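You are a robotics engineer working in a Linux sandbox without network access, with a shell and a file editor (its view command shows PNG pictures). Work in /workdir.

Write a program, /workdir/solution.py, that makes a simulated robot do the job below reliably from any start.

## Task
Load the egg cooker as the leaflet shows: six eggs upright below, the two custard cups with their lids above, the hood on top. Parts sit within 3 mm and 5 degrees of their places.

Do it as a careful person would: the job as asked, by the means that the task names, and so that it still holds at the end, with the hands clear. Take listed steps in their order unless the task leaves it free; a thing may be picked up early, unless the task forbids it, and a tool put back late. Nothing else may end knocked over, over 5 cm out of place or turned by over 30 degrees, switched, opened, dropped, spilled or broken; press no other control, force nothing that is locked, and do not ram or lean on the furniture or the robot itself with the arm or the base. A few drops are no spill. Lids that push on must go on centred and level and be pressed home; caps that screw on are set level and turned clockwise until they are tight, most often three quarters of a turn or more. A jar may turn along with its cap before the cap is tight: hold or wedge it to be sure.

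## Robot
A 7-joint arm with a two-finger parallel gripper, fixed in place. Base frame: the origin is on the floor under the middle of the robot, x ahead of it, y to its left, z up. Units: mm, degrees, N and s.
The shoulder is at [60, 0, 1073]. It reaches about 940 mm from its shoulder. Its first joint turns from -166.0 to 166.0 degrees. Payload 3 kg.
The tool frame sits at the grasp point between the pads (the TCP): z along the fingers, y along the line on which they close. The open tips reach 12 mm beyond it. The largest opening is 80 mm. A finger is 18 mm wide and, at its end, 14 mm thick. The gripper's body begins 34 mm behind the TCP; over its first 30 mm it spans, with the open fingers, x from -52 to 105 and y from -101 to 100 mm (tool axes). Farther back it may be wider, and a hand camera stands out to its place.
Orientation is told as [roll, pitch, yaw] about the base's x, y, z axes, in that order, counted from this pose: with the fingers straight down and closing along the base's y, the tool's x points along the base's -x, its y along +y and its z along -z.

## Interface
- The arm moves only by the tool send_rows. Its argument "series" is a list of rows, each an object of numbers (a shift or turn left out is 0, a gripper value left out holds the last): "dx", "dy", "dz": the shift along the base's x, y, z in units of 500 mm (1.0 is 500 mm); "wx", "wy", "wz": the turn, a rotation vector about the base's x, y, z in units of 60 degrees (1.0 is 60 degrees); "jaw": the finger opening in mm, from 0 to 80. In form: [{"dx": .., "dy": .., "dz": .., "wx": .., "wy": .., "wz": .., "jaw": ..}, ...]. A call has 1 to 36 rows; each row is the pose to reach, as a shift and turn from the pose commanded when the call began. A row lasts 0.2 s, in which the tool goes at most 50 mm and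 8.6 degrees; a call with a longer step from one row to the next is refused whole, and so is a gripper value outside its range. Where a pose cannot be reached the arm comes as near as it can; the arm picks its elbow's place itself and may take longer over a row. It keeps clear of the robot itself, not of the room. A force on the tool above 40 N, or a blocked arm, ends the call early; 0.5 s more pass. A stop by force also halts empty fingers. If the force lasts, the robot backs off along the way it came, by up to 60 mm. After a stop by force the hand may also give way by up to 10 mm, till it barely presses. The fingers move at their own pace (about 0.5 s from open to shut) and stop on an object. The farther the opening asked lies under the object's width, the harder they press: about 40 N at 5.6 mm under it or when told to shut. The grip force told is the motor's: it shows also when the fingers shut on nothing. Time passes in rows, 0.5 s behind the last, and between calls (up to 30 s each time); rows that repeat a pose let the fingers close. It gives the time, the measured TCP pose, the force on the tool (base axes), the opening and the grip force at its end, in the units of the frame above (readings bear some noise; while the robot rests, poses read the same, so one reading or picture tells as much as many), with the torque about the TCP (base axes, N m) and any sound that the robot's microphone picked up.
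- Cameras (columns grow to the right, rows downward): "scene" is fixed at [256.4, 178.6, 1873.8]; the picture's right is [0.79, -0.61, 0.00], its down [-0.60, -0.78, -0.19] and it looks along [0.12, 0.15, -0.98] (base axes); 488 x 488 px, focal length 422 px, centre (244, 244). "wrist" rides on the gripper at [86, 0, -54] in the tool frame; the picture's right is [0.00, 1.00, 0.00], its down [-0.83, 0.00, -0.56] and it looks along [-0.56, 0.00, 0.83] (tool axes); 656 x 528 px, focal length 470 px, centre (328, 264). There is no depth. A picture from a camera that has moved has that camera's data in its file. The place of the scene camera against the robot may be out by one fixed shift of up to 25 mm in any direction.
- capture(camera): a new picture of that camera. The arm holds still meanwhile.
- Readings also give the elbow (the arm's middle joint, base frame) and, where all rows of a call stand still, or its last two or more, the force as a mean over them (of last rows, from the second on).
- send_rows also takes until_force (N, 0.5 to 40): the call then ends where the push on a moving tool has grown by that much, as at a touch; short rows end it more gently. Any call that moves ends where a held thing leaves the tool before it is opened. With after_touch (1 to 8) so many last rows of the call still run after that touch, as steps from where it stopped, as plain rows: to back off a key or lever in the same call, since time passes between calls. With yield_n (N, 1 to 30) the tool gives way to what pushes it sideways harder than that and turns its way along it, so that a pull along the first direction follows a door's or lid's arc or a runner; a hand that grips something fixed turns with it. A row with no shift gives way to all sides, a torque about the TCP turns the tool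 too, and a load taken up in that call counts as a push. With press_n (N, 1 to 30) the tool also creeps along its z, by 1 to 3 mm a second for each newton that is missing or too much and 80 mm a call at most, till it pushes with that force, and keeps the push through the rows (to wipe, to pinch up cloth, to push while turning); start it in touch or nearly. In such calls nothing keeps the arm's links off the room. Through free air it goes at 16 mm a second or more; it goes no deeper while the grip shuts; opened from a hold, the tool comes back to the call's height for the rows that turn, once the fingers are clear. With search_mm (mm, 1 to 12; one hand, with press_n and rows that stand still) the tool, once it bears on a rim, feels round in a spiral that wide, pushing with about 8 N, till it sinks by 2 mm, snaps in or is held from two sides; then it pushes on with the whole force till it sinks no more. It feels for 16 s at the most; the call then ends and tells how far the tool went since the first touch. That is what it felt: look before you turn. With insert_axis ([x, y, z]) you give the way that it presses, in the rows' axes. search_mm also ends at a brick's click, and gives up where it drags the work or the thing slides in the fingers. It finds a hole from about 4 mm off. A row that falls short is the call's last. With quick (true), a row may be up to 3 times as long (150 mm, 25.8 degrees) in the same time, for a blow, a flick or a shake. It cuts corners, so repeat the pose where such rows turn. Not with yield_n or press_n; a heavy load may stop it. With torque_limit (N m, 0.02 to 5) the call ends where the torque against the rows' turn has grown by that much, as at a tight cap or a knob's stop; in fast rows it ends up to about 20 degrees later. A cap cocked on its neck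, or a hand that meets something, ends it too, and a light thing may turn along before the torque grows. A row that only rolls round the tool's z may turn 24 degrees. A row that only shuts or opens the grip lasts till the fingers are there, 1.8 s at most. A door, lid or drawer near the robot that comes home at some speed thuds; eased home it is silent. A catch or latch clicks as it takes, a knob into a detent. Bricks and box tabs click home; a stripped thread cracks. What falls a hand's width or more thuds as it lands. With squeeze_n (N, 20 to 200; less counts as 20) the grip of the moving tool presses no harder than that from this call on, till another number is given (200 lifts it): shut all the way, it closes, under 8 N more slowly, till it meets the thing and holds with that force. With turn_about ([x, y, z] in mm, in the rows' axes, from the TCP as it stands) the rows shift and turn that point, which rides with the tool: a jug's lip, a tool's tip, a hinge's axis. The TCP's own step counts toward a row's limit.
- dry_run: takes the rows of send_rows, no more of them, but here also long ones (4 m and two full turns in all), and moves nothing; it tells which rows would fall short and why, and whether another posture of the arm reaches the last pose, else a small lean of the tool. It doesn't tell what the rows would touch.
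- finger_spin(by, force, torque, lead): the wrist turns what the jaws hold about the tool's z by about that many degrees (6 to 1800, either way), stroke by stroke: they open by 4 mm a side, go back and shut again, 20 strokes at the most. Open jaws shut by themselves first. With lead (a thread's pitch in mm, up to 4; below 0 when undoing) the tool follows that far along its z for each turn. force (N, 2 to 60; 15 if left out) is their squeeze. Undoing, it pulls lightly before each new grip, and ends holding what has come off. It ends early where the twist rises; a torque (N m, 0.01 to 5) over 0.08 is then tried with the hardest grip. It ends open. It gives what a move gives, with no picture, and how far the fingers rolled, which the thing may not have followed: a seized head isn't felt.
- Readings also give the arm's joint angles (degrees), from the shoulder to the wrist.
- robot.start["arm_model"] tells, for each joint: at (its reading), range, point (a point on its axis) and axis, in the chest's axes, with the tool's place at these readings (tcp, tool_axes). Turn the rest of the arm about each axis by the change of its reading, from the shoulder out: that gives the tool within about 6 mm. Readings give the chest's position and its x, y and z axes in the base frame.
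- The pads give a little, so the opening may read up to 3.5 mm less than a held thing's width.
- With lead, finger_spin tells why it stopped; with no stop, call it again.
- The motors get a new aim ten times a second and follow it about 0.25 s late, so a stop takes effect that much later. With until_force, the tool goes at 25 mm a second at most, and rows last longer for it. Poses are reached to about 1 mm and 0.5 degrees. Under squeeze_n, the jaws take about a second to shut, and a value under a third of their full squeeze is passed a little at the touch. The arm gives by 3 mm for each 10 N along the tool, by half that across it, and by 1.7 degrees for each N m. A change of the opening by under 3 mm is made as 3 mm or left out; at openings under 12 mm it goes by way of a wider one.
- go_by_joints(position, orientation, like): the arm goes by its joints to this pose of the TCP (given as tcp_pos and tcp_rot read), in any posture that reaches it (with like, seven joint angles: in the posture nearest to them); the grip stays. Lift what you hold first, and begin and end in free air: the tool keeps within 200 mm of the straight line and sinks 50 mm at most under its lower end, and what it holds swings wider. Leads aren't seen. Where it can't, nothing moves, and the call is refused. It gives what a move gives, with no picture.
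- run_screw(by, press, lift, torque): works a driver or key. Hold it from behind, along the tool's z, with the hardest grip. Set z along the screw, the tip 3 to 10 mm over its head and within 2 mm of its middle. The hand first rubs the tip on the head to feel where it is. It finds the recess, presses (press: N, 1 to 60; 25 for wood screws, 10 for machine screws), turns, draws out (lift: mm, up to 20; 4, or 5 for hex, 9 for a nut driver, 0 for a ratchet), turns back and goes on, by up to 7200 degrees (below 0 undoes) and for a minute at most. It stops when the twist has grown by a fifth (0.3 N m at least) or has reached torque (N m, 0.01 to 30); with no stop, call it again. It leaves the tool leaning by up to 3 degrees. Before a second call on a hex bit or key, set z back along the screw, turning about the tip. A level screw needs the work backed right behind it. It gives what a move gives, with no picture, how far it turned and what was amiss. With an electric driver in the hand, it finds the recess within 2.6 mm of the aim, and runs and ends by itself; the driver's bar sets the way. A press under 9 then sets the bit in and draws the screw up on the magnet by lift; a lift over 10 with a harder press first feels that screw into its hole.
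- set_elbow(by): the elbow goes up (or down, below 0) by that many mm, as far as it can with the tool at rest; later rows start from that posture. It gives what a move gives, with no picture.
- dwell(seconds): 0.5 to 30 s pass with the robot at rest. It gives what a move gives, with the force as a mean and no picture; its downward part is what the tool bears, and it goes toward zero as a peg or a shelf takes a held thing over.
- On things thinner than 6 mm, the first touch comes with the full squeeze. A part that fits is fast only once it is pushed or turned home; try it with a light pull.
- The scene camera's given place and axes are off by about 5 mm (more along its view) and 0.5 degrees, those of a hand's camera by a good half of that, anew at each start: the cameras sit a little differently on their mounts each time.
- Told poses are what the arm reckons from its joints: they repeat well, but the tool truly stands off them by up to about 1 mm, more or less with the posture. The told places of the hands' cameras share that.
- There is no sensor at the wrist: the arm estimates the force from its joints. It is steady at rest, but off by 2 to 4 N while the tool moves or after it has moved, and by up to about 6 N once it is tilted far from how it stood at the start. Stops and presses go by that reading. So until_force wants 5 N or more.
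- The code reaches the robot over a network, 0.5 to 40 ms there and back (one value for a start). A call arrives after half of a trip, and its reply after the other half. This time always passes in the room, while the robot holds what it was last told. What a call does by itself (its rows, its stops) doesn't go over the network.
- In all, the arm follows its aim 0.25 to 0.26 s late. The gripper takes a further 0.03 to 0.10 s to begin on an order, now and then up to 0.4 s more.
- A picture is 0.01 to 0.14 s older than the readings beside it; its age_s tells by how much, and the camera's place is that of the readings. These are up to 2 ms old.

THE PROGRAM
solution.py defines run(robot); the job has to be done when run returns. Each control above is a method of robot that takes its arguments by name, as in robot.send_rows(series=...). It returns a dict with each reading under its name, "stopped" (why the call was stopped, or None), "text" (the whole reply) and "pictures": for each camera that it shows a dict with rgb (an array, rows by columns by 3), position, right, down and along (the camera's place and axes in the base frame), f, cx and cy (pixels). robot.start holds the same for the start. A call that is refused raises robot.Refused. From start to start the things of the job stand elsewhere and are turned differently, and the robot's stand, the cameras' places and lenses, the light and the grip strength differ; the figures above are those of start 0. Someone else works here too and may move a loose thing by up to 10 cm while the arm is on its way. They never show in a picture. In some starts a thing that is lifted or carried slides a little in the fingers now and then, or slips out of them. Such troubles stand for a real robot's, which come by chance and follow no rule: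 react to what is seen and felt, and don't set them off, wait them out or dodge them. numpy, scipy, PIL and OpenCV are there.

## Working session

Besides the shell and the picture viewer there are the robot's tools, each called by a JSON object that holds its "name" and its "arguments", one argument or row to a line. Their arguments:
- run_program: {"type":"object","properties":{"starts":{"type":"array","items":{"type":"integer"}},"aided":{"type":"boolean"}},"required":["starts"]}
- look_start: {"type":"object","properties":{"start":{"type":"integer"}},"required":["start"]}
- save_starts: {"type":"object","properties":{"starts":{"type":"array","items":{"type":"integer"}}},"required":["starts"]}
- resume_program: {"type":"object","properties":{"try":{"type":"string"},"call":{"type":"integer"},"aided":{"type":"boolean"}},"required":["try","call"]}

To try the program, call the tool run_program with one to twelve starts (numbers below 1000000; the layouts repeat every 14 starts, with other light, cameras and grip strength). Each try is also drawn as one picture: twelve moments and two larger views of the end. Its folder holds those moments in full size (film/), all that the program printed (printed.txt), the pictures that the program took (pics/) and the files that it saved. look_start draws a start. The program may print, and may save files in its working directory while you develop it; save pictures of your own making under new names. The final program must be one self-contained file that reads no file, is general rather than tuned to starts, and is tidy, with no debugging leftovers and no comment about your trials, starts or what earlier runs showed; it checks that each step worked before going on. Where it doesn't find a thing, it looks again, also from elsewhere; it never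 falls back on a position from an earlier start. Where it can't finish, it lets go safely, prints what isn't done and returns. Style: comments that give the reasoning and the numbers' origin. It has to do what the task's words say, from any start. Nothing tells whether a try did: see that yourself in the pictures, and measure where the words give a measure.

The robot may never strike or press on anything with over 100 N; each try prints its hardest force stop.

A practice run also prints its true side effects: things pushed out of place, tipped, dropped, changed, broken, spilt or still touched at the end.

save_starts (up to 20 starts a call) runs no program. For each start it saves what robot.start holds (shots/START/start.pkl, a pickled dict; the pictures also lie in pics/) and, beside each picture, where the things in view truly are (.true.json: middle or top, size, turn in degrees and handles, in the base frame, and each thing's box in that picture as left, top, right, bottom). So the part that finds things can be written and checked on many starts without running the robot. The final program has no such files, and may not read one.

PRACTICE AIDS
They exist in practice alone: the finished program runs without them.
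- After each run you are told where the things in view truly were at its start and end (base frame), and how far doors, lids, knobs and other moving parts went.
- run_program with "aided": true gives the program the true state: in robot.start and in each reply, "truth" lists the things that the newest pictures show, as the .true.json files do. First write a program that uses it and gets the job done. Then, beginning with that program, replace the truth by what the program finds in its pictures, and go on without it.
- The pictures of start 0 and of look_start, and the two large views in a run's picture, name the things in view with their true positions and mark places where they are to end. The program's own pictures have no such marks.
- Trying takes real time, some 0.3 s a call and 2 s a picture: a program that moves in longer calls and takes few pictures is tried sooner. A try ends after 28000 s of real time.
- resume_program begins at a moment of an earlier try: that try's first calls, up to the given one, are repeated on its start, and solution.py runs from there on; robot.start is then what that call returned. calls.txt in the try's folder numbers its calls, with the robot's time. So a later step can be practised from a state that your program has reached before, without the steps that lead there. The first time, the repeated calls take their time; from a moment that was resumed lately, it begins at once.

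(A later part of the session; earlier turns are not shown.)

View /workdir/view/v.png

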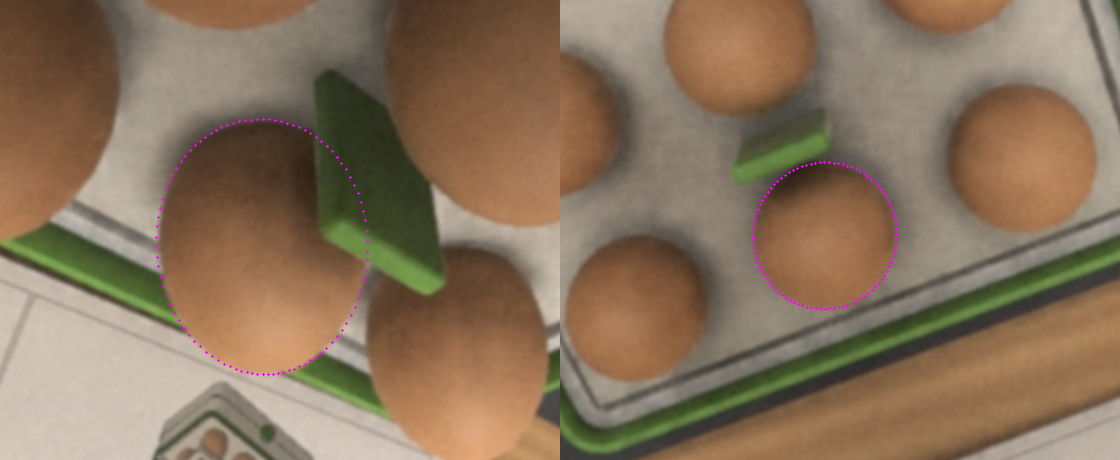

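```bash
cd /workdir && wc -l src/*.py dev/hook.py && cat src/p1_base.py src/p2_parts.py
```

```text
  109 src/p1_base.py
  165 src/p2_parts.py
  274 src/p3_view.py
  233 src/p4_search.py
  182 src/p5_arm.py
  262 src/p6_plan.py
  389 src/p7_job.py
   81 dev/hook.py
 1695 total
"""Loads the egg cooker in the leaflet's order: rack, six eggs, collar, shelf, two cups, two lids, hood.

Everything is found with the hand camera, by fitting the parts' outlines to its pictures.  Each part
is looked at just before it is gripped, set down by feel, and checked in its place afterwards; one
that is not seated is taken up and set down again.  Lengths are in mm and angles in degrees.
"""
import heapq
import itertools
from dataclasses import dataclass, field
from functools import lru_cache

import cv2
import numpy as np
from scipy.optimize import least_squares
from scipy.spatial.transform import Rotation


class Trouble(Exception):
    """A step went wrong; the caller looks again and tries anew."""


# ----------------------------------------------------------------------------------------------
# Poses (4 x 4 matrices)
# ----------------------------------------------------------------------------------------------

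UP = np.array([0.0, 0.0, 1.0])
FINGERS_DOWN = np.diag([-1.0, 1.0, -1.0])  # the tool's axes at roll = pitch = yaw = 0


def pose(place=(0, 0, 0), axes=np.eye(3)):
    frame = np.eye(4)
    frame[:3, :3], frame[:3, 3] = axes, place
    return frame


def spin(vector):
    """The rotation matrix of a rotation vector."""
    return cv2.Rodrigues(np.radians(np.array(vector, float)))[0]


def spin_of(axes):
    return Rotation.from_matrix(axes).as_rotvec(degrees=True)


def flat(x=0.0, y=0.0, z=0.0, yaw=0.0):
    return pose((x, y, z), spin((0, 0, yaw)))


def raised(frame, by):
    return flat(z=by) @ frame


def apply(frame, points):
    return np.asarray(points, float) @ frame[:3, :3].T + frame[:3, 3]


def inverse(frame):
    return pose(-frame[:3, 3] @ frame[:3, :3], frame[:3, :3].T)


def unit(vectors):
    return vectors / np.maximum(np.linalg.norm(vectors, axis=-1, keepdims=True), 1e-9)


def distance(a, b):
    return float(np.linalg.norm(a[:3, 3] - b[:3, 3]))


def angle(a, b):
    return float(np.degrees(np.arccos(np.clip(a @ b, -1, 1))))


def tilt(frame):
    return angle(frame[:3, 2], UP)


def heading(vector):
    return float(np.degrees(np.arctan2(vector[1], vector[0])))


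def wrap(degrees, period=360.0):
    return (degrees + period / 2) % period - period / 2


def swing(a, b):
    """The shortest rotation that takes direction a to direction b."""
    return spin(unit(np.cross(a, b)) * angle(a, b))


def tool_at(place, yaw, pitch=0.0):
    """A tool pose.  The camera looks toward `yaw`; a positive pitch lifts the camera's side."""
    return pose(place, spin((0, 0, yaw)) @ spin((0, pitch, 0)) @ FINGERS_DOWN)


def stance_of(tool):
    """A tool pose as [x, y, z, yaw, lean about x, lean about y], with the lean in the yawed frame.

    Paths are straight in these six numbers, so what is upright at both ends stays upright between.
    """
    turn = tool[:3, :3] @ FINGERS_DOWN
    lean = swing(UP, turn[:, 2])
    level = lean.T @ turn
    return np.r_[tool[:3, 3], heading(level[:, 0]), (spin_of(lean) @ level)[:2]]


def pose_of(stance):
    return pose(stance[:3], spin((0, 0, stance[3])) @ spin((stance[4], stance[5], 0)) @ FINGERS_DOWN)


# ----------------------------------------------------------------------------------------------
# The parts.  Each one's frame sits in the middle of its underside, with x along its long side.
# The sizes were taken off the parts with the hand camera.
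# ----------------------------------------------------------------------------------------------

CAMERA_MOUNT = pose((86, 0, -54), spin(spin_of(np.array([[0, 1, 0], [-0.827, 0, -0.5623], [-0.5623, 0, 0.827]]).T)))
# A finger seen from the camera's side, as (out from the pad's face, along the tool).
FINGER_OUTLINE = ((-3, 13.5), (15.5, 13.5), (-3, -10), (28, -30), (3, -45), (28, -45))

PLATE = 4.0  # thickness of the rack and the shelf
RACK_HOLES = [(x, y) for x in (0, -62, 62) for y in (31, -31)]  # the egg tray has the same pattern
HOLE_RADIUS = 18.0
EGG_WAIST, EGG_LENGTH = 26.4, 56.5  # the waist is the widest level, counted from the blunt end

TRAY_TOP = 17.0
LEAFLET_HALF, LEAFLET_HEIGHT, LEAFLET_LEAN = 210.0, 310.0, 0.36  # it leans back by so many mm for each mm up

MIDDLE = dict(cooker=55.0, rack=PLATE, shelf=PLATE, egg=EGG_WAIST, cup=36.0, lid=7.0, collar=50.0, hood=70.0,
              tray=TRAY_TOP, leaflet=0.0)


@dataclass
class Edge:
    """Points on an outline.  Each normal stands square to the line of sight and points off the material."""
    points: np.ndarray
    normals: np.ndarray
    channel: str
    smear: float = 1.5  # pixels along the outline to average over


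def rectangle(half_x, half_y, corner=4.0, spacing=6.0):
    """Points on the straight stretches of a rectangle's sides, and their outward directions."""
    points, outward = [], []
    for axis, length, offset in ((0, half_x, half_y), (1, half_y, half_x)):
        along = np.linspace(corner - length, length - corner, int(2 * (length - corner) / spacing) + 1)
        for side in (-1, 1):
            normal = np.eye(3)[1 - axis] * side
            points.append(np.outer(along, np.eye(3)[axis]) + offset * normal)
            outward.append(np.tile(normal, (len(along), 1)))
    return np.vstack(points), np.vstack(outward)


def circles(middles, radius, count):
    turns = np.arange(count) * 2 * np.pi / count
    outward = np.column_stack([np.cos(turns), np.sin(turns), np.zeros(count)])
    points = [outward * radius + (x, y, 0) for x, y in middles]
    return np.vstack(points), np.tile(outward, (len(middles), 1))


def level_edge(eye, curve, z, channel, outside=1, facing=None, smear=1.5):
    """A level curve as an edge.  `outside` is 1 if the material lies within the curve, else -1.

    `facing` keeps the stretches where the camera stands outward (True) or inward (False) of it.
    """
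    points, outward = curve[0] + (0, 0, z), curve[1]
    keep = slice(None) if facing is None else (((eye - points) * outward).sum(axis=1) > 0) == facing
    points, outward = points[keep], outward[keep]
    normals = unit(np.cross(np.cross(UP, outward), eye - points)) * outside
    return Edge(points, normals, channel, smear)


def round_silhouette(eye, profile, channel, count=72):
    """The outline of a convex turned body with this (radius, height) profile."""
    sight = unit(np.array([0, 0, profile[:, 1].mean()]) - eye)
    across = circles([(0, 0)], 1, count)[1] @ swing(UP, -sight).T
    normals = across
    for _ in range(3):
        sideways = np.hypot(normals[:, 0], normals[:, 1])
        radius, height = profile[(np.column_stack([sideways, normals[:, 2]]) @ profile.T).argmax(axis=1)].T
        points = np.column_stack([unit(normals[:, :2]) * radius[:, None], height])
        slope = ((points - eye) * across).sum(axis=1) / ((points - eye) @ sight)
        normals = unit(across - slope[:, None] * sight)
    return Edge(points, normals, channel)


def grip_silhouette(eye, half_x, half_y, foot, top, rounding):
    """The outline of a green tab or handle: a box with rounded edges."""
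    middle = np.array([0, 0, (foot + top) / 2])
    half = np.array([half_x, half_y, (top - foot) / 2]) - rounding
    points, normals = [], []
    for axis, one, other in itertools.product(range(3), (-1, 1), (-1, 1)):
        first, second = np.eye(3)[axis - 1] * one, np.eye(3)[axis - 2] * other
        corner = middle + (first + second) * half
        if ((eye - corner) @ first) * ((eye - corner) @ second) < 0 and half[axis] > 4 and (first + second)[2] >= 0:
            line = corner + np.outer(np.linspace(-0.85, 0.85, int(half[axis] / 1.5)) * half[axis], np.eye(3)[axis])
            normal = unit(np.cross(np.eye(3)[axis], eye - corner))
            normal *= np.sign(normal @ (first + second))
            points.append(line + rounding * normal)
            normals.append(np.tile(normal, (len(line), 1)))
    return Edge(np.vstack(points + [np.zeros((0, 3))]), np.vstack(normals + [np.zeros((0, 3))]), "green")


def plate_edges(eye, curve, outside):
    """The top edge of a plate, left out where the plate's side shows next to it and blurs it."""
    edge = level_edge(eye, curve, PLATE, "white", outside)
    sight = eye - edge.points
    side_shown = PLATE * outside * (sight * curve[1]).sum(axis=1) / (sight ** 2).sum(axis=1)
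    keep = side_shown < 0.002  # about a pixel
    return Edge(edge.points[keep], edge.normals[keep], "white")


def egg_profile():
    """(radius, height) from the blunt end up.  The series gives the shell's reach from its middle in each direction."""
    turns, orders = np.linspace(0, np.pi, 361), np.arange(6)
    terms = np.array([25.1, 0.33, 3.53, -0.53, -0.21, -0.06])
    reach, slope = np.cos(np.outer(turns, orders)) @ terms, -np.sin(np.outer(turns, orders)) @ (terms * orders)
    return np.column_stack([reach * np.sin(turns) + slope * np.cos(turns),
                            28 - reach * np.cos(turns) + slope * np.sin(turns)])


EGG_PROFILE = egg_profile()
CUP_PROFILE = np.array([(22.0, 0.0), (26.0, 10.0), (28.0, 40.0)])
LID_PROFILE = np.array([(28.5, 6.2), (28.5, 8.4)])


def cooker_outline(eye):
    return [level_edge(eye, rectangle(102, 70, 14), 52, "green", -1, facing=False),
            level_edge(eye, rectangle(107, 75, 14), 60, "green", facing=False),
            level_edge(eye, rectangle(107, 75, 14), 52, "green", facing=True)]


def rack_outline(eye):
    return [plate_edges(eye, rectangle(95, 63), 1), plate_edges(eye, circles(RACK_HOLES, HOLE_RADIUS, 20), -1),
            grip_silhouette(eye, 14, 3, PLATE, 42, 1.5)]


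def shelf_outline(eye):
    vents = [(x, y) for x in (-80, -26, 26, 80) for y in (-44, 44)]
    return [plate_edges(eye, rectangle(97, 65), 1), plate_edges(eye, circles(vents, 5, 10), -1),
            grip_silhouette(eye, 14, 3, PLATE, 36, 1.5)]


def collar_outline(eye):
    """A wall 3 mm thick and 63 high, with a ledge 6 mm wide round its inside from 49 to 52 mm."""
    edges = ((0, 63, 1, False), (3, 52, 1, False), (9, 49, -1, False), (3, 0, -1, False),
             (9, 52, -1, True), (3, 49, 1, True), (0, 0, 1, True))
    return [level_edge(eye, rectangle(101 - inset, 69 - inset, 14, 9), z, "glass", outside, facing, 6)
            for inset, z, outside, facing in edges]


def hood_outline(eye):
    return [level_edge(eye, rectangle(97, 65, 14), 68.5, "glass", smear=6), grip_silhouette(eye, 25, 7, 70.5, 91, 3)]


def leaflet_outline(eye):
    """Its foot, and the lower part of its sides, where the table is behind them."""
    foot = np.outer(np.linspace(-0.95, 0.95, 30), (LEAFLET_HALF, 0, 0))
    edges = [level_edge(eye, (foot, np.tile((0.0, -1.0, 0.0), (len(foot), 1))), 0, "white")]
    rising = np.array([0, LEAFLET_LEAN, 1])
    for side in (-1, 1):
        points = np.outer(np.linspace(5, 80, 15), rising) + (side * LEAFLET_HALF, 0, 0)
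        edges.append(Edge(points, side * unit(np.cross(rising, eye - points)), "white"))
    return edges


OUTLINES = dict(
    cooker=cooker_outline, rack=rack_outline, shelf=shelf_outline, collar=collar_outline, hood=hood_outline,
    egg=lambda eye: [round_silhouette(eye, EGG_PROFILE, "shell", 96)],
    cup=lambda eye: [round_silhouette(eye, CUP_PROFILE, "blue")],
    lid=lambda eye: [round_silhouette(eye, LID_PROFILE, "blue")],
    tray=lambda eye: [level_edge(eye, circles(RACK_HOLES, HOLE_RADIUS, 20), TRAY_TOP, "dark")],
    leaflet=leaflet_outline,
)
```

```bash
cd /workdir && cat src/p5_arm.py src/p6_plan.py
```

```text
# ----------------------------------------------------------------------------------------------
# The arm
# ----------------------------------------------------------------------------------------------

class Kinematics:
    """The arm's joints, from the model that the robot gives, to foresee what is in reach."""

    JOINT_MARGIN = 4.0  # the robot's own choice of elbow differs a little from the one made here
    FULL_STRETCH = 713.0  # shoulder to wrist; the links add up to 719, where the arm locks straight

    def __init__(self, start):
        model = start["arm_model"]
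        chest = pose(start["chest position"], np.array(start["chest axes"]).T)
        self.zero = np.array(model["at"])
        self.low, self.high = np.array(model["range"]).T
        self.points = apply(chest, model["point"])
        self.axes = unit(np.array(model["axis"]) @ chest[:3, :3].T)
        self.tool = chest @ pose(model["tcp"], spin(spin_of(np.array(model["tool_axes"]).T)))
        self.shoulder = self.points[0]

    def forward(self, joints):
        """The tool's pose, and a point and the direction of each joint's axis."""
        frame, points, axes = np.eye(4), [], []
        for point, axis, turn in zip(self.points, self.axes, joints - self.zero):
            points.append(apply(frame, point))
            axes.append(frame[:3, :3] @ axis)
            rotation = spin(axis * turn)
            frame = frame @ pose(point - rotation @ point, rotation)
        return frame @ self.tool, np.array(points), np.array(axes)

    def slack(self, tool):
        """How far a pose is short of full stretch.  The wrist lies 207 mm behind the TCP and 88 mm beside that line."""
        offset = apply(tool, (0, 0, -207)) - self.shoulder
        along = offset @ tool[:3, 2]
        return self.FULL_STRETCH - np.hypot(along, np.sqrt(offset @ offset - along ** 2) - 88)

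    def forearm(self, joints):
        """Points along the middle of the arm, from the elbow to the wrist."""
        points = self.forward(joints)[1]
        return np.linspace(points[3], points[5], 8)

    def step(self, joints, goal):
        """The joints that reach a pose close by with the least motion, or None."""
        lever = 300.0  # weighs a turn (in radians) against a shift
        for _ in range(12):
            tool, points, axes = self.forward(joints)
            turn = cv2.Rodrigues(goal[:3, :3] @ tool[:3, :3].T)[0].ravel()
            miss = np.r_[goal[:3, 3] - tool[:3, 3], lever * turn]
            if np.linalg.norm(miss) < 1.0:
                inside = np.minimum(joints - self.low, self.high - joints).min() > self.JOINT_MARGIN
                return joints if inside else None
            jacobian = np.hstack([np.cross(axes, tool[:3, 3] - points), lever * axes]).T
            damped = jacobian @ jacobian.T + 8.0 ** 2 * np.eye(6)
            joints = joints + np.degrees(jacobian.T @ np.linalg.solve(damped, miss))
        return None

    def follow(self, joints, stances):
        """The joints at the end of a path, or None where it leaves the arm's range."""
        for tool in sample_path(stances, 70.0, 15.0):
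            joints = self.step(joints, tool) if self.slack(tool) > 0 else None
            if joints is None:
                return None
        return joints


def leg_length(a, b, step, turn):
    return max(np.linalg.norm((b - a)[:3]) / step, np.linalg.norm((b - a)[3:]) / turn)


def sample_path(stances, step, turn):
    for a, b in zip(stances, stances[1:]):
        count = max(1, int(np.ceil(leg_length(a, b, step, turn))))
        for share in np.arange(1, count + 1) / count:
            yield pose_of(a + share * (b - a))


class Arm:
    """Sends rows to the robot and keeps its last readings."""

    STEP, TURN = 45.0, 7.5  # per row; the interface allows 50 mm and 8.6 degrees
    ROWS = 35  # per call, which leaves one row to come to rest in

    def __init__(self, robot):
        self.robot = robot
        self.kinematics = Kinematics(robot.start)
        self.read(robot.start)

    def read(self, reply):
        turn = Rotation.from_euler("xyz", reply["tcp_rot"], degrees=True).as_matrix()
        self.tool = pose(reply["tcp_pos"], turn @ FINGERS_DOWN)
        self.joints = np.array(reply["joint angles"])
        self.gap = reply["finger_gap"]
        self.force = np.array(reply["force"])
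        self.stopped = reply["stopped"]

    @property
    def stance(self):
        return stance_of(self.tool)

    def send(self, poses, **options):
        """One call through these poses.  Rows count from the measured pose, which also takes out
        the small lag that friction leaves after each move."""
        jaw = {"jaw": float(options.pop("jaw"))} if "jaw" in options else {}
        rows = []
        for goal in poses:
            shift = (goal[:3, 3] - self.tool[:3, 3]) / 500
            turn = spin_of(goal[:3, :3] @ self.tool[:3, :3].T) / 60
            rows.append(dict(zip(("dx", "dy", "dz", "wx", "wy", "wz"), map(float, np.r_[shift, turn])), **jaw))
        try:
            self.read(self.robot.send_rows(series=rows, **options))
        except self.robot.Refused as refusal:
            raise Trouble(f"a move was refused: {refusal}") from refusal

    def eased_legs(self, stances, pace):
        """The path as lists of row poses.  Each starts and ends gently, and turns by 90 degrees at
        most, so that the rows' rotation vectors stay well under half a turn."""
        for a, b in zip(stances, stances[1:]):
            length = leg_length(a, b, self.STEP * pace, self.TURN * pace)
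            pieces = int(np.ceil(max(length / (self.ROWS - 4), np.linalg.norm((b - a)[3:]) / 90)))
            for piece in range(pieces):
                for count in itertools.count(1):
                    middles = np.arange(count) + 0.5
                    speeds = np.minimum(1, np.minimum(middles, count - middles) / 2.5)
                    if speeds.sum() >= length / pieces:
                        break
                shares = (piece + np.cumsum(speeds) / speeds.sum()) / pieces
                yield [pose_of(a + share * (b - a)) for share in shares]

    def go(self, stances, pace=1.0, **options):
        """Moves through free air along a path that begins at the present stance."""
        calls = []
        for leg in self.eased_legs(stances, pace):
            turned = calls and np.linalg.norm(spin_of(leg[-1][:3, :3] @ calls[-1][0][:3, :3].T))
            if calls and len(calls[-1]) + len(leg) <= self.ROWS and turned < 100:
                calls[-1] += leg
            else:
                calls.append(leg)
        for poses in calls:
            self.send(poses + poses[-1:], **options)
            if self.stopped:
                raise Trouble(f"the arm was stopped: {self.stopped}")
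            if distance(self.tool, poses[-1]) > 8:
                raise Trouble("the arm fell short of its aim")

    def swing_to(self, goal, bearing):
        """Goes to a pose in free air by the joints, and ends with the elbow up.  Tells whether it could."""
        turn = Rotation.from_matrix(goal[:3, :3] @ FINGERS_DOWN).as_euler("xyz", degrees=True)
        try:
            self.read(self.robot.go_by_joints(position=goal[:3, 3].tolist(), orientation=turn.tolist(),
                                              like=[float(bearing), 0, 0, 90, 0, 90, 0]))
        except self.robot.Refused:
            return False
        if self.stopped:
            raise Trouble(f"the arm was stopped: {self.stopped}")
        return True

    def raise_elbow(self):
        """Turns of the hand make the elbow creep sideways and down, which costs reach; this undoes it."""
        shoulder, _, _, elbow, _, wrist, _ = self.kinematics.forward(self.joints)[1]
        if abs((elbow - shoulder) @ unit(np.cross(wrist - shoulder, UP))) > 60:
            self.read(self.robot.set_elbow(by=150))

    def line_to(self, goal):
        """The straight path to a pose close by."""
        start, end = self.stance, stance_of(goal)
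        end[3] = start[3] + wrap(end[3] - start[3])
        return [start, end]

    def feel(self, goal, step, limit):
        """Creeps to a pose by `step` mm a row.  Tells whether it met `limit` newtons on the way."""
        poses = list(sample_path(self.line_to(goal), step, 1.5 * step))
        for first in range(0, len(poses), self.ROWS):
            batch = poses[first:first + self.ROWS]
            self.send(batch + batch[-1:], until_force=limit)
            if self.stopped:
                return True
        return False

    def set_gap(self, gap, **options):
        self.send([self.tool] * 2, jaw=gap, **options)


# ----------------------------------------------------------------------------------------------
# Planning: where the hand fits, how to grip, and the way there
# ----------------------------------------------------------------------------------------------

def walls(half_x, half_y, thickness, top):
    half = thickness / 2
    return ([(side * (half_x - half), 0, top, half, half_y, 0, 0) for side in (-1, 1)]
            + [(0, side * (half_y - half), top, half_x, half, 0, 0) for side in (-1, 1)])


# Things as obstacles: (x, y, top, half length, half width, radius, dome).  Each is a rectangle, grown
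# sideways by the radius and all round by the dome, and solid down to the table.  So where the hand
# is clear, it is also clear all the way up.
SOLIDS = dict(
    cooker=[(0, 0, 50, 107, 75, 0, 0), *walls(107, 75, 9, 52), *walls(107, 75, 5, 60),
            (0, 0, 50, 14, 87, 0, 0)],  # the last is its knob
    rack=[(0, 0, PLATE, 95, 63, 0, 0), (0, 0, 42, 14, 3, 0, 0)],
    shelf=[(0, 0, 10, 97, 65, 0, 0), (0, 0, 36, 14, 3, 0, 0)],
    collar=[*walls(101, 69, 3, 63), *walls(101, 69, 9, 52)],
    hood=[(0, 0, 70, 97, 65, 0, 0), (0, 0, 91, 25, 7, 0, 0)],
    cup=[(0, 0, 40, 0, 0, 28, 0)],
    lid=[(0, 0, 11, 0, 0, 28.5, 0), (0, 0, 26, 0, 0, 8, 0)],
    egg=[(0, 0, z, 0, 0, 0, radius) for z, radius in ((19, 19.3), (26, 21.5), (33, 20), (41, 15.5))],
    tray=[(0, 0, TRAY_TOP, 96, 65, 0, 0)],
    leaflet=[(0, LEAFLET_LEAN * z + 100, z + 25, LEAFLET_HALF + 5, 100, 0, 0) for z in np.arange(0, LEAFLET_HEIGHT, 25)],
)


def solids_of(kind, frame):
    """A thing's solids where it stands, each with the cosine and sine of its turn added."""
    solids = np.array(SOLIDS[kind], float)
    solids[:, :3] = apply(frame, solids[:, :3])
    solids[:, 2] += solids[:, 3:5] @ np.abs(frame[2, :2]) + solids[:, 5] * np.hypot(*frame[2, :2])
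    yaw = np.radians(heading(frame[:3, 0]))
    return np.column_stack([solids, np.tile((np.cos(yaw), np.sin(yaw)), (len(solids), 1))])


def beside(points, solids):
    """How far each point lies from each solid's outline, as seen from above."""
    x, y, _, half_x, half_y, radius, _, cos, sin = solids.T
    dx, dy = points[:, :1] - x, points[:, 1:2] - y
    out_x = np.maximum(np.abs(cos * dx + sin * dy) - half_x, 0)
    out_y = np.maximum(np.abs(cos * dy - sin * dx) - half_y, 0)
    return np.maximum(np.sqrt(out_x ** 2 + out_y ** 2) - radius, 0)


def clearance(points, solids):
    above = np.maximum(points[:, 2:] - solids[:, 2], 0)
    return (np.sqrt(beside(points, solids) ** 2 + above ** 2) - solids[:, 6]).min(axis=1)


def box_points(*spans, spacing=14.0):
    """Points on the faces of a box that is given by its spans along x, y and z."""
    grid = np.array(list(itertools.product(*(np.linspace(*span, int(np.ptp(span) / spacing) + 2) for span in spans))))
    return grid[((grid == grid.min(axis=0)) | (grid == grid.max(axis=0))).any(axis=1)]


# The hand in the tool's frame, from the robot's description and from touching the table with it leaning.
HAND_BODY = np.vstack([
    box_points((-22, 22), (-102, 102), (-100, -34)),  # palm
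    box_points((-52, -30), (-20, 20), (-90, -44)),  # plug behind the palm
    box_points((72, 106), (-20, 20), (-90, -50)), box_points((20, 80), (-10, 10), (-100, -72)),  # camera and bracket
    *(circles([(0, 0)], 55, 10)[0] + (0, 0, z) for z in range(-290, -100, 35)),  # wrist
    *(circles([(0, 0)], 90, 16)[0] + (0, 0, z) for z in (-115, -170)),  # guiding handle
])


def finger_points(gap):
    """The fingers are 14 mm thick at the tip and 26 mm at the palm."""
    levels = ((12, 9, 14), (4, 9, 14), (-5, 9, 16), (-16, 10, 20), (-30, 11, 26))
    return np.array([(x * half, side * (gap / 2 + share * thick), z) for z, half, thick in levels
                     for x in (-1, 0, 1) for share in (0, 0.5, 1) for side in (-1, 1)])


def load_points(kind):
    """The lowest and widest parts of a thing."""
    if kind == "egg":
        return np.vstack([circles([(0, 0)], radius, 10)[0] + (0, 0, z) for radius, z in EGG_PROFILE[::45]])
    return circles([(0, 0)], 28.5, 16)[0] if kind in SMALL else rectangle(101, 69, 0, 12)[0]


@dataclass
class Grip:
    tool: np.ndarray  # in the thing's frame
    width: float  # of the thing between the pads
    gap: float  # to come in and to let go with
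    cost: float = 0.0

    def load(self, kind):
        return apply(inverse(self.tool), load_points(kind))


PITCHES = (0, 10, -10, 20, -20, 30, -30, 40, -40)
ALL_ROUND = np.arange(0, 360, 15)


def tip_depth(pitch):
    """How far the fingertips reach below the TCP."""
    return 12 * np.cos(np.radians(pitch)) + 9 * abs(np.sin(np.radians(pitch)))


def part_grips(kind):
    """The ways to take anything but an egg.  The hand may pitch about the line on which the fingers close."""
    grips = []
    for pitch in (*PITCHES, 35, -35, 45, -45):
        tips = tip_depth(pitch)
        # Each way is (place, yaws, width, cost); the tips stay 2 mm over what is under them.
        if kind in ("rack", "shelf"):  # by the tab's faces or, where the palm has no room for that, by its ends
            place = (0, 0, 30 if kind == "rack" else 26)
            ways = [(place, (0, 180), 6, 0), (place, (90, 270), 28, 2)]
        elif kind == "hood":
            ways = [((x, 0, 72 + tips), (0, 180), 14, abs(x) / 8) for x in (0, -16, 16)]  # an end is easier to reach
            ways += [((0, 0, 72 + tips), (90, 270), 50, 2)]
        elif kind == "collar":  # across wall and ledge; in the cooker, the inner finger has room between the eggs
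            ways = [((x, side * 64.5, 49), (0, 180), 9, abs(x) / 60) for x in (-31, 0, 31) for side in (-1, 1)]
            ways += [((side * 96.5, 0, 49), (90, 270), 9, 1) for side in (-1, 1)]
        elif kind == "cup":
            ways = [((0, 0, 32), ALL_ROUND, 56, 0)]
        else:
            ways = [((0, 0, 12.5 + tips), ALL_ROUND, 16, 0)]
        for place, yaws, width, cost in ways:
            for yaw in yaws:
                tool = tool_at(place, yaw, pitch)
                if clearance(apply(tool, HAND_BODY), solids_of(kind, pose())).min() > 5:
                    grips += [Grip(tool, width, width + 14, cost), Grip(tool, width, width + 7, cost + 1)]
    return grips


def egg_grips(egg):
    """The ways to take an egg; best is across its waist.  Yaws count from the way that its narrow end points.

    The TCP stays a little behind the waist, to keep the fingertips off the plate that the egg sits in.
    """
    level = inverse(egg_at((0, 0, 0), 0, tilt(egg) if tilt(egg) > 20 else 0))
    grips = []
    for yaw, pitch, roll, behind in itertools.product(ALL_ROUND, PITCHES, (0, 12, -12), (4, 8)):
        tool = level @ tool_at((0, 0, 0), yaw, pitch) @ pose(axes=spin((roll, 0, 0)))
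        askew = tool[2, 1]  # how far the fingers close along the egg's axis
        spread = (EGG_PROFILE[:, 1] - EGG_WAIST) * askew + np.outer((-1, 1), EGG_PROFILE[:, 0]) * np.sqrt(1.001 - askew ** 2)
        tool = tool @ flat(0, (spread.max() + spread.min()) / 2, -behind)
        width, cost = np.ptp(spread), 5 * abs(askew) + (behind - 4) / 2
        grips += [Grip(tool, width, width + 10, cost), Grip(tool, width, width + 6, cost + 1)]
    return grips


def nested(tipped):
    """The pose of an egg that rests in a hole at the origin, with its narrow end tipped toward x."""
    egg = egg_at((0, 0, 0), 0, tipped)
    section = apply(egg, [(side * radius, 0, z) for radius, z in EGG_PROFILE for side in (-1, 1)])
    section = section[np.argsort(section[:, 2])]
    low, high = np.minimum.accumulate(section[:, 0]), np.maximum.accumulate(section[:, 0])
    rim = np.argmax(high - low >= 2 * HOLE_RADIUS)
    return flat(-(low[rim] + high[rim]) / 2, 0, -section[rim, 2]) @ egg


def lean_cost(tool):
    lean = angle(tool[:3, 2], -UP)
    return (lean / 25) ** 2 if lean < 50 else np.inf


class Planner:
    """Plans among the things as they are known now, leaving out those that are to be moved."""

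    def __init__(self, kinematics, table, *left_out):
        self.kinematics = kinematics
        self.solids = np.vstack([(0, 0, table.floor, 2000, 2000, 0, 0, 1, 0)]
                                + [solids_of(thing.kind, thing.pose) for thing in table.present() if thing not in left_out])
        self.costs = {}

    def stance(self, tool):
        """The last joint lets the yaw range from 119 degrees right of the arm's bearing to 209 left."""
        stance = stance_of(tool)
        straight = heading(stance[:3] - self.kinematics.shoulder) + 45
        stance[3] = straight + wrap(stance[3] - straight)
        return stance

    def cost(self, tool, gap):
        """How awkward a pose is: 0 if roomy, upright and easily reached, infinite if it can't be taken."""
        key = (np.round(tool * 50).astype(int).tobytes(), gap)
        if key not in self.costs:
            self.costs[key] = self.judge(tool, gap)
        return self.costs[key]

    def judge(self, tool, gap):
        stance, slack = self.stance(tool), self.kinematics.slack(tool)
        twist = abs(stance[3] - heading(stance[:3] - self.kinematics.shoulder) - 45)
        if twist > 150 or slack < 0:
            return np.inf
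        away = beside(tool[None, :3, 3], self.solids)[0]
        # The least room, and the room that is as good as more, is 1.5 and 7 mm for the fingers, 6 and 25 for the rest.
        pinch = (7 - clearance(apply(tool, finger_points(gap)), self.solids[away < 110]).min()) / 5.5
        if pinch <= 1:
            near = self.solids[away < 150 + 5 * angle(tool[:3, 2], -UP)]
            pinch = max(pinch, (25 - clearance(apply(tool, HAND_BODY), near).min()) / 19, 0)
        if pinch > 1:
            return np.inf
        return 4 * pinch ** 2 + lean_cost(tool) + (twist / 130) ** 4 + max(1 - slack / 40, 0) ** 2 * 3

    def route(self, joints, start, goal, gap, load=np.zeros((0, 3))):
        """A path up, across and down, and the joints at its end, or None.

        `load` are points of what is held, in the tool's frame.  They pass 25 mm over everything, as
        the thing may slide in the fingers, and the hand passes 15 mm over.
        """
        points = np.vstack([HAND_BODY[::2], finger_points(gap), load + (0, 0, 10)])
        start, end = self.stance(start), self.stance(goal)
        inward = np.r_[unit(self.kinematics.shoulder[:2] - (start + end)[:2] / 2), np.zeros(4)]
        ways = []
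        for detour in (0, 100, 200):  # toward the robot, round the leaflet
            across = np.array([start, *([(start + end) / 2 + detour * inward] if detour else []), end])
            across[:, 2] = max(start[2], end[2])
            rise = 0.0
            for tool in sample_path([across[0], *across], 25.0, 10.0):
                placed = apply(tool, points)
                under = beside(placed, self.solids) < self.solids[:, 6] + 15
                rise = max(rise, ((self.solids[:, 2] + self.solids[:, 6] + 15 - placed[:, 2:]) * under).max())
            across[:, 2] += rise
            ways.append((rise + detour, [start, *across, end]))
            if rise < 150:
                break
        for _, path in sorted(ways, key=lambda way: way[0]):
            reached = self.kinematics.follow(joints, path)
            if reached is not None and clearance(self.kinematics.forearm(reached), self.solids).min() > 75:
                return path, reached
        return None

    def best_seat(self, joints, start, kind, grip, seats):
        """The handiest seat that the gripped thing can be taken to, or None."""
        costs = [self.cost(seat @ grip.tool, grip.gap) for seat in seats]
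        for index in np.argsort(costs)[:6]:
            goal = seats[index] @ grip.tool
            if costs[index] < np.inf and self.route(joints, start, goal, grip.width, grip.load(kind)):
                return seats[index]
        return None

    def best_grip(self, joints, start, thing, grips, seats):
        """The grip that is handiest at both ends of the move, or None.

        The seats are all alike but for place and yaw, so a grip has the same lean at each.  That
        gives a cheap first estimate, which is firmed up step by step only for the leading grip.
        """
        queue = [(grip.cost + lean_cost(thing.pose @ grip.tool) + lean_cost(seats[0] @ grip.tool), index, 0)
                 for index, grip in enumerate(grips)]
        heapq.heapify(queue)
        effort = 0
        while queue and queue[0][0] < np.inf and effort < 400:
            total, index, step = heapq.heappop(queue)
            grip, tool = grips[index], thing.pose @ grips[index].tool
            if step == 0:
                heapq.heappush(queue, (total + self.cost(tool, grip.gap) - lean_cost(tool), index, 1))
            elif step == 1:
                there = min(self.cost(seat @ grip.tool, grip.gap) for seat in seats)
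                heapq.heappush(queue, (total + there - lean_cost(seats[0] @ grip.tool), index, 2))
                effort += 1
            else:
                way = self.route(joints, start, tool, grip.gap)
                if way and self.best_seat(way[1], tool, thing.kind, grip, seats) is not None:
                    return grip
                effort += 5
        return None
```

```bash
cd /workdir && sed -n 1,330p src/p7_job.py
```

```text
# ----------------------------------------------------------------------------------------------
# The job
# ----------------------------------------------------------------------------------------------

ORDER = ("rack", "egg", "collar", "shelf", "cup", "lid", "hood")
LANDMARKS = ("cooker", "rack", "shelf")  # their outlines are the sharpest
AROUND_COOKER = [kind for kind in COUNTS if kind != "cooker"]
CAMERA_DIP = 55.8  # how steeply the camera looks down while the fingers are upright
WIDE_OPEN = 80.0
HOVER = 70.0  # at this height over its grip, a thing is in the picture
ELEVATION = dict(egg=38)  # an egg's ends can be told apart only from the side
PATIENCE = 10  # moves of one thing, before it is given up

# What bears each kind of part, and where on it.
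BEARERS = dict(
    rack=("cooker", [flat(z=46)]),
    egg=("rack", [flat(x, y, PLATE) @ nested(0) for x, y in RACK_HOLES]),
    collar=("cooker", [flat(z=52)]),
    shelf=("collar", [flat(z=51)]),
    cup=("shelf", [flat(-52, 0, PLATE), flat(52, 0, PLATE)]),
    lid=("cup", [flat(z=34)]),
    hood=("shelf", [flat(z=PLATE)]),
)
# The squeeze in N: the least that the jaws give for what is frail, more where a thing's weight has a lever.
SQUEEZE = dict(rack=60, egg=20, collar=60, shelf=60, cup=30, lid=40, hood=60)
# From this height over its seat, which is clear of all that it must pass, a part is lowered by feel.
APPROACH = dict(rack=30, egg=55, collar=60, shelf=28, cup=48, lid=22, hood=78)
# The turn up to which a part counts as seated.  The task allows 5 degrees, less the camera's error,
# but a large part that is caught on a rim leans by as little as 2.
MOST_TURN = dict(rack=1.3, egg=3.0, shelf=1.3, cup=3.0, lid=3.5, hood=1.3)


def vantage(target, reach, yaw, elevation):
    """The tool pose from which the camera has the target in the middle of its picture."""
    tool = tool_at((0, 0, 0), yaw, elevation - CAMERA_DIP)
    camera = tool @ CAMERA_MOUNT
    return pose(target - reach * camera[:3, 2] - camera[:3, 3], tool[:3, :3])


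def turned(seats, kind):
    """The seats in each turn that is the same to the part."""
    return [seat @ flat(yaw=yaw) for seat in seats for yaw in (ALL_ROUND if kind in SMALL else (0, 180))]


def misfit(kind, frame, seat):
    """How far a part is off a seat: sideways, in height and in turn."""
    shift, offset = middle(kind, frame) - middle(kind, seat), inverse(seat) @ frame
    turn = 0 if kind in SMALL else abs(wrap(heading(offset[:3, 0]), 180))
    return np.hypot(*shift[:2]), abs(shift[2]), max(turn, tilt(offset))


class Job:
    def __init__(self, robot):
        self.robot, self.arm, self.eye, self.table = robot, Arm(robot), Eye(), Table()
        self.shoulder = self.arm.kinematics.shoulder
        self.calibrated = False
        self.held = None  # the thing in the fingers, and its grip
        self.bay = None  # the rack's first place, which is free and level once the rack is loaded

    # ----- Moving and looking

    def planner(self, *left_out):
        return Planner(self.arm.kinematics, self.table, *left_out)

    def snap(self):
        view = View(self.robot.capture(camera="wrist")["pictures"]["wrist"], self.arm.tool, self.arm.gap, self.eye)
        view.cooker = next((cooker.pose for cooker in self.table.all("cooker")), None)
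        return view

    def travel(self, goal):
        """Goes to a pose with the fingers wide open, or carries the held thing there at a gentler pace."""
        if self.held:
            thing, grip = self.held
            way = self.planner(thing).route(self.arm.joints, self.arm.tool, goal, grip.width, grip.load(thing.kind))
        else:
            way = self.planner().route(self.arm.joints, self.arm.tool, goal, WIDE_OPEN)
        if way is None:
            raise Trouble("found no way there")
        self.arm.go(way[0], **(dict(pace=0.7) if self.held else dict(jaw=WIDE_OPEN)))

    def rise(self, by, pace=0.5):
        """Straight up, as far as the arm reaches."""
        while by > 0 and self.arm.kinematics.slack(raised(self.arm.tool, by)) < 0:
            by -= 4
        self.arm.go(self.arm.line_to(raised(self.arm.tool, max(by, 0))), pace)

    def look(self, target, reach, turn, elevation):
        """A picture of a point, from as near to the given angle as the arm and the things about allow."""
        self.arm.raise_elbow()
        planner, options = self.planner(), []
        for aside, steeper, farther in itertools.product((0, 15, -15, 30, -30, 50, -50), (0, 10, -10, -20), (0, 60)):
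            tool = vantage(target, reach + farther, heading(target - self.shoulder) + turn + aside, elevation + steeper)
            sight = target + np.outer(np.arange(90, reach, 20), -(tool @ CAMERA_MOUNT)[:3, 2])
            hidden = clearance(sight, planner.solids).min() < 20
            options.append((abs(aside) / 15 + abs(steeper) / 8 + farther / 30 + 4 * hidden, tool))
        for _, tool in sorted(options, key=lambda option: option[0]):
            if planner.cost(raised(tool, -15), WIDE_OPEN) < np.inf and planner.route(self.arm.joints, self.arm.tool, tool, WIDE_OPEN):
                self.travel(tool)
                return self.snap()
        raise Trouble("found no place to look from")

    def overlook(self, bearing, radius=480, reach=520, elevation=86):
        """Goes high over the table by the joints, which also brings the elbow back up.  Tells whether it could."""
        high = raised(self.arm.tool, max(self.table.floor + 372 - self.arm.tool[2, 3], 0))
        while self.arm.kinematics.slack(high) < 0 and distance(high, self.arm.tool) < 600:
            high[:2, 3] += 10 * unit(self.shoulder[:2] - high[:2, 3])
        self.arm.go(self.arm.line_to(high), jaw=WIDE_OPEN)
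        target = apply(flat(*self.shoulder[:2], self.table.floor, bearing), (radius, 0, 0))
        return self.arm.swing_to(vantage(target, reach, bearing, elevation), bearing)

    def survey(self, wide=False):
        """Pictures of the whole table top.  The scene camera is aimed at it, which gives the bearing."""
        scene = self.robot.start["pictures"]["scene"]
        place, along = np.array(scene["position"]), np.array(scene["along"])
        bearing = heading(place + along * (self.table.floor - place[2]) / along[2] - self.shoulder)
        turns = np.arange(-77, 78, 11) if wide else np.arange(-60, 61, 12)
        rings = ((640, 480, 76), (380, 480, 90), (860, 560, 58)) if wide else ((480, 520, 86), (760, 560, 68))
        if self.arm.joints[0] > bearing:
            turns = -turns
        return [self.snap() for turn, ring in zip(turns, itertools.cycle(rings)) if self.overlook(bearing + turn, *ring)]

    def calibrate(self, landmarks, views):
        """Corrects the camera's mount, so that these things fit all the views.  Returns the first one's fit."""
        results = fit_together([thing.kind for thing in landmarks], [thing.pose for thing in landmarks], views,
                               8.0, (10, 10, 10, 1, 1, 10), calibrate=True)
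        for thing, result in zip(landmarks, results):
            thing.pose = result.pose
        return results[0]

    def get_bearings(self):
        """Finds everything.  The camera is calibrated roughly from afar, and then on the cooker from five sides."""
        self.table.things.clear()
        views = self.survey()
        self.eye.balance(views)
        likely = []
        for kind in LANDMARKS:
            results = [locate(kind, guess, views, 10.0) for guess in likely_places(kind, views, self.table.floor, 3)]
            likely += [Thing(kind, max(results, key=lambda result: result.score).pose)] if results else []
        if likely:
            self.calibrate(likely, views)
        self.table.update(views)
        if {"cooker", "leaflet"} & set(self.table.missing()):
            views += self.survey(wide=True)
            self.table.update(views)
        for kind in {"cooker", "leaflet"} & set(self.table.missing()):
            raise Trouble(f"the {kind} was not found")
        cooker = self.table.one("cooker")
        for how in ((280, 0, 80), (270, -90, 60), (260, 0, 45), (270, 90, 60), (260, 155, 70)):
            views.append(self.look(cooker.middle - (0, 0, 20), *how))
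        if self.calibrate([thing for kind in LANDMARKS for thing in self.table.all(kind)], views).score < LEAST_SCORE["cooker"]:
            raise Trouble("the cooker could not be measured")
        self.table.floor = cooker.pose[2, 3]
        self.table.update(views, AROUND_COOKER)
        self.calibrated = True

    def search(self, kind):
        """Looks for what is missing of a kind: round its last place, then all over the table, then more widely."""
        levels = [self.table.floor] + [seat[2, 3] for seat in self.seats(kind)[:1]]
        lost = [thing for thing in self.table.all(kind) if thing.lost]
        for stage in range(0 if lost else 1, 3):
            if stage == 0:
                views = [self.look(lost[0].middle, 420, turn, elevation) for turn, elevation in ((-30, 75), (40, 65))]
            else:
                views = self.survey(wide=stage == 2)
            for level in levels:
                self.table.update(views, (kind,), level)
                if kind not in self.table.missing():
                    return

    def study(self, thing):
        """Two close pictures of a thing, which also bring its neighbours up to date."""
        before, small = thing.middle, thing.kind in SMALL
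        views = [self.look(before, 190 if small else 300, 45, ELEVATION.get(thing.kind, 52)), self.look(before, 280 if small else 350, -20, 72)]
        seen = self.table.update(views, AROUND_COOKER)
        if thing not in seen:
            thing.lost = True
            raise Trouble(f"the {thing.kind} is not where it was")
        if np.linalg.norm(thing.middle - before) > 25:
            raise Trouble(f"the {thing.kind} was moved")
        self.appraise(thing, seen[thing], views)
        return views

    # ----- Where things belong

    def seats(self, kind):
        """The places of a kind of part, by the measured poses of the parts that bear it."""
        bearer, places = BEARERS[kind]
        return [thing.pose @ place for thing in self.table.all(bearer) if thing.loaded or bearer == "cooker" for place in places]

    def nearest_seat(self, thing):
        return min(turned(self.seats(thing.kind), thing.kind), default=pose(), key=lambda seat: np.abs(seat - thing.pose).sum())

    def vacant(self, thing, seats):
        others = [other.middle for other in self.table.present() if other.kind == thing.kind and other is not thing]
        return [seat for seat in seats if all(np.linalg.norm(middle(thing.kind, seat) - spot) > 35 for spot in others)]

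    def appraise(self, thing, result, views):
        """Notes whether a thing sits in a seat, by a fit of it to these views."""
        seat = self.nearest_seat(thing)
        sideways, height, turn = misfit(thing.kind, result.pose, seat)
        if sideways > 10 or thing.kind == "egg":
            thing.loaded = sideways < 2 and height < 2.5 and turn < MOST_TURN["egg"]
            return
        # A seated part is level and at a known height, which makes its place more certain.
        seated = fit(thing.kind, seat, views, 3.0, (1, 1, 0.1, 0.05, 0.05, 0.5))
        if thing.kind == "collar":
            # It is too faint to be measured as closely as the others, but it has less than a millimetre of play.
            thing.loaded, seated.pose = seated.score > max(0.33, 0.85 * result.score), seat
        else:
            thing.loaded = sideways < 2 and height < 2.5 and turn < MOST_TURN[thing.kind]
        if thing.loaded:
            thing.pose = seated.pose

    def destinations(self, thing):
        """Where a thing may go next, as lists of poses, the best list first."""
        seats = self.vacant(thing, self.seats(thing.kind))
        if thing.kind != "egg":
            return [turned(seats, thing.kind)]
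        # The holes beside the tab are hard to reach once they have neighbours, so they come first.
        beside_tab = [seat for seat in seats if distance(seat, self.table.one("rack").pose) < 50]
        tipped = tilt(thing.pose)
        choices = [turned(beside_tab, "egg"), turned(seats, "egg")] if tipped < 60 else []
        # The hand can't turn an egg by 90 degrees so near the table, but a hole holds it part way up.
        # A hole in the tray also serves to change the grip on an egg that is hemmed in.
        holes = [tray.pose @ flat(x, y, TRAY_TOP) for tray in self.table.all("tray") for x, y in RACK_HOLES]
        holes += [seat @ inverse(nested(0)) for seat in seats]
        for left in sorted({max(tipped - gain, 0) for gain in (55, 30, 0)}):
            places = self.vacant(thing, [hole @ flat(yaw=yaw) @ nested(left) for hole in holes for yaw in ALL_ROUND[::2]])
            choices.append([place for place in places if left < tipped - 5 or distance(place, thing.pose) > 50])
        return choices

    def sidings(self, thing):
        """Free places for a thing that is in the way."""
        solids, points = self.planner(thing).solids[1:], load_points(thing.kind)
        places = [self.bay @ flat(x) for x in ((0, -60, 60) if thing.kind in SMALL else (0,))]
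        return turned([place for place in places if clearance(apply(place, points), solids).min() > 6], thing.kind)

    def plan(self, thing, destinations, *left_out):
        """The grip for a thing, and the first list of poses that it can be taken to with that; or None."""
        planner = self.planner(thing, *left_out)
        grips = egg_grips(thing.pose) if thing.kind == "egg" else part_grips(thing.kind)
        for seats in filter(None, destinations):
            grip = planner.best_grip(self.arm.joints, self.arm.tool, thing, grips, seats)
            if grip:
                return grip, seats
        return None

    # ----- Handling

    def pick(self, thing, grip, views):
        """Takes a thing, after a last look from just above.  Returns where the tool closed, in the thing's frame."""
        self.travel(raised(thing.pose @ grip.tool, HOVER))
        result = fit(thing.kind, thing.pose, views + [self.snap()], 3.0, (3, 3, 3, 2, 2, 2))
        if result.agree[-1] < 0.6 * LEAST_SCORE[thing.kind] * result.sought[-1]:
            raise Trouble(f"the {thing.kind} was moved")
        thing.pose = result.pose
        goal = thing.pose @ grip.tool
        self.arm.send([raised(goal, HOVER)] * 3, jaw=grip.gap)
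        if self.arm.feel(goal, 5.0, 12.0):
            raise Trouble(f"the hand touched something on its way down to the {thing.kind}")
        self.arm.set_gap(0, squeeze_n=SQUEEZE[thing.kind])
        if not grip.width - 5 < self.arm.gap < grip.width + 3:
            self.arm.set_gap(grip.gap)
            raise Trouble(f"the fingers missed the {thing.kind}")
        self.held = thing, grip
        # Closing centres the thing between the pads; along them, it is where the arm stopped.
        error = inverse(goal) @ self.arm.tool
        return grip.tool @ flat(error[0, 3], 0, error[2, 3])

    def put(self, seats, closed_at):
        """Carries the held thing to the handiest of the seats, sets it down by feel and lets go."""
        thing, grip = self.held
        seat = self.planner(thing).best_seat(self.arm.joints, self.arm.tool, thing.kind, grip, seats)
        if seat is None:
            raise Trouble(f"found no way to the {thing.kind}'s place")
        goal = seat @ closed_at
        self.rise(12, pace=0.15)
        self.travel(raised(goal, APPROACH[thing.kind]))
        # The slow stretch starts early enough for a thing that has slid down in the fingers.
        if not self.arm.feel(raised(goal, 14), 5.0, 10.0):
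            self.arm.feel(raised(goal, -4), 1.0, 7.0)
        thing.pose = seat
        self.let_go()

    def let_go(self):
        self.arm.set_gap(self.held[1].gap)
        self.held = None
        self.rise(60)

    def inspect(self, thing):
        """Looks at a thing that was set down, and at the eggs that it could have disturbed."""
        reach = 190 if thing.kind in SMALL else 300
        views = [self.look(thing.middle, reach, turn, ELEVATION.get(thing.kind, 52)) for turn in (-40, 45)]
        result = max((locate(thing.kind, raised(thing.pose, high), views, 5.0) for high in (0, 6)), key=lambda each: each.score)
        if result.score < 0.8 * LEAST_SCORE[thing.kind]:
            thing.lost = True
            raise Trouble(f"the {thing.kind} is not where it was set down")
        thing.pose = result.pose
        self.appraise(thing, result, views)
        for egg in self.table.all("egg", loaded=True) if thing.kind in ("egg", "collar") else ():
            result = locate("egg", egg.pose, views, 5.0)
            sideways, _, turn = misfit("egg", result.pose, self.nearest_seat(egg))
            if result.score > 0.65 and (sideways > 3 or turn > 5):
                egg.pose, egg.loaded = result.pose, False

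    def make_room(self, thing):
        """Sets aside a loose neighbour that keeps the hand from a thing."""
        neighbours = [other for other in self.table.present() if other.kind in ORDER[2:] and not other.loaded
                      and other is not thing and distance(other.pose, thing.pose) < 260]
        for other in sorted(neighbours, key=lambda other: (other.kind not in SMALL, distance(other.pose, thing.pose))):
            if self.sidings(other) and self.plan(thing, self.destinations(thing), other):
                views = self.study(other)
                plan = self.plan(other, [self.sidings(other)])
                if plan:
                    self.put(plan[1], self.pick(other, plan[0], views))
                    return
        raise Trouble(f"found no way to grip the {thing.kind}")

    def advance(self, thing):
        """One move of a thing toward its place."""
        thing.moves += 1
        views = self.study(thing)
        if thing.loaded:
            return
        if self.bay is None:
            self.bay = thing.pose
        self.arm.raise_elbow()
        plan = self.plan(thing, self.destinations(thing))
        if plan:
            self.put(plan[1], self.pick(thing, plan[0], views))
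```

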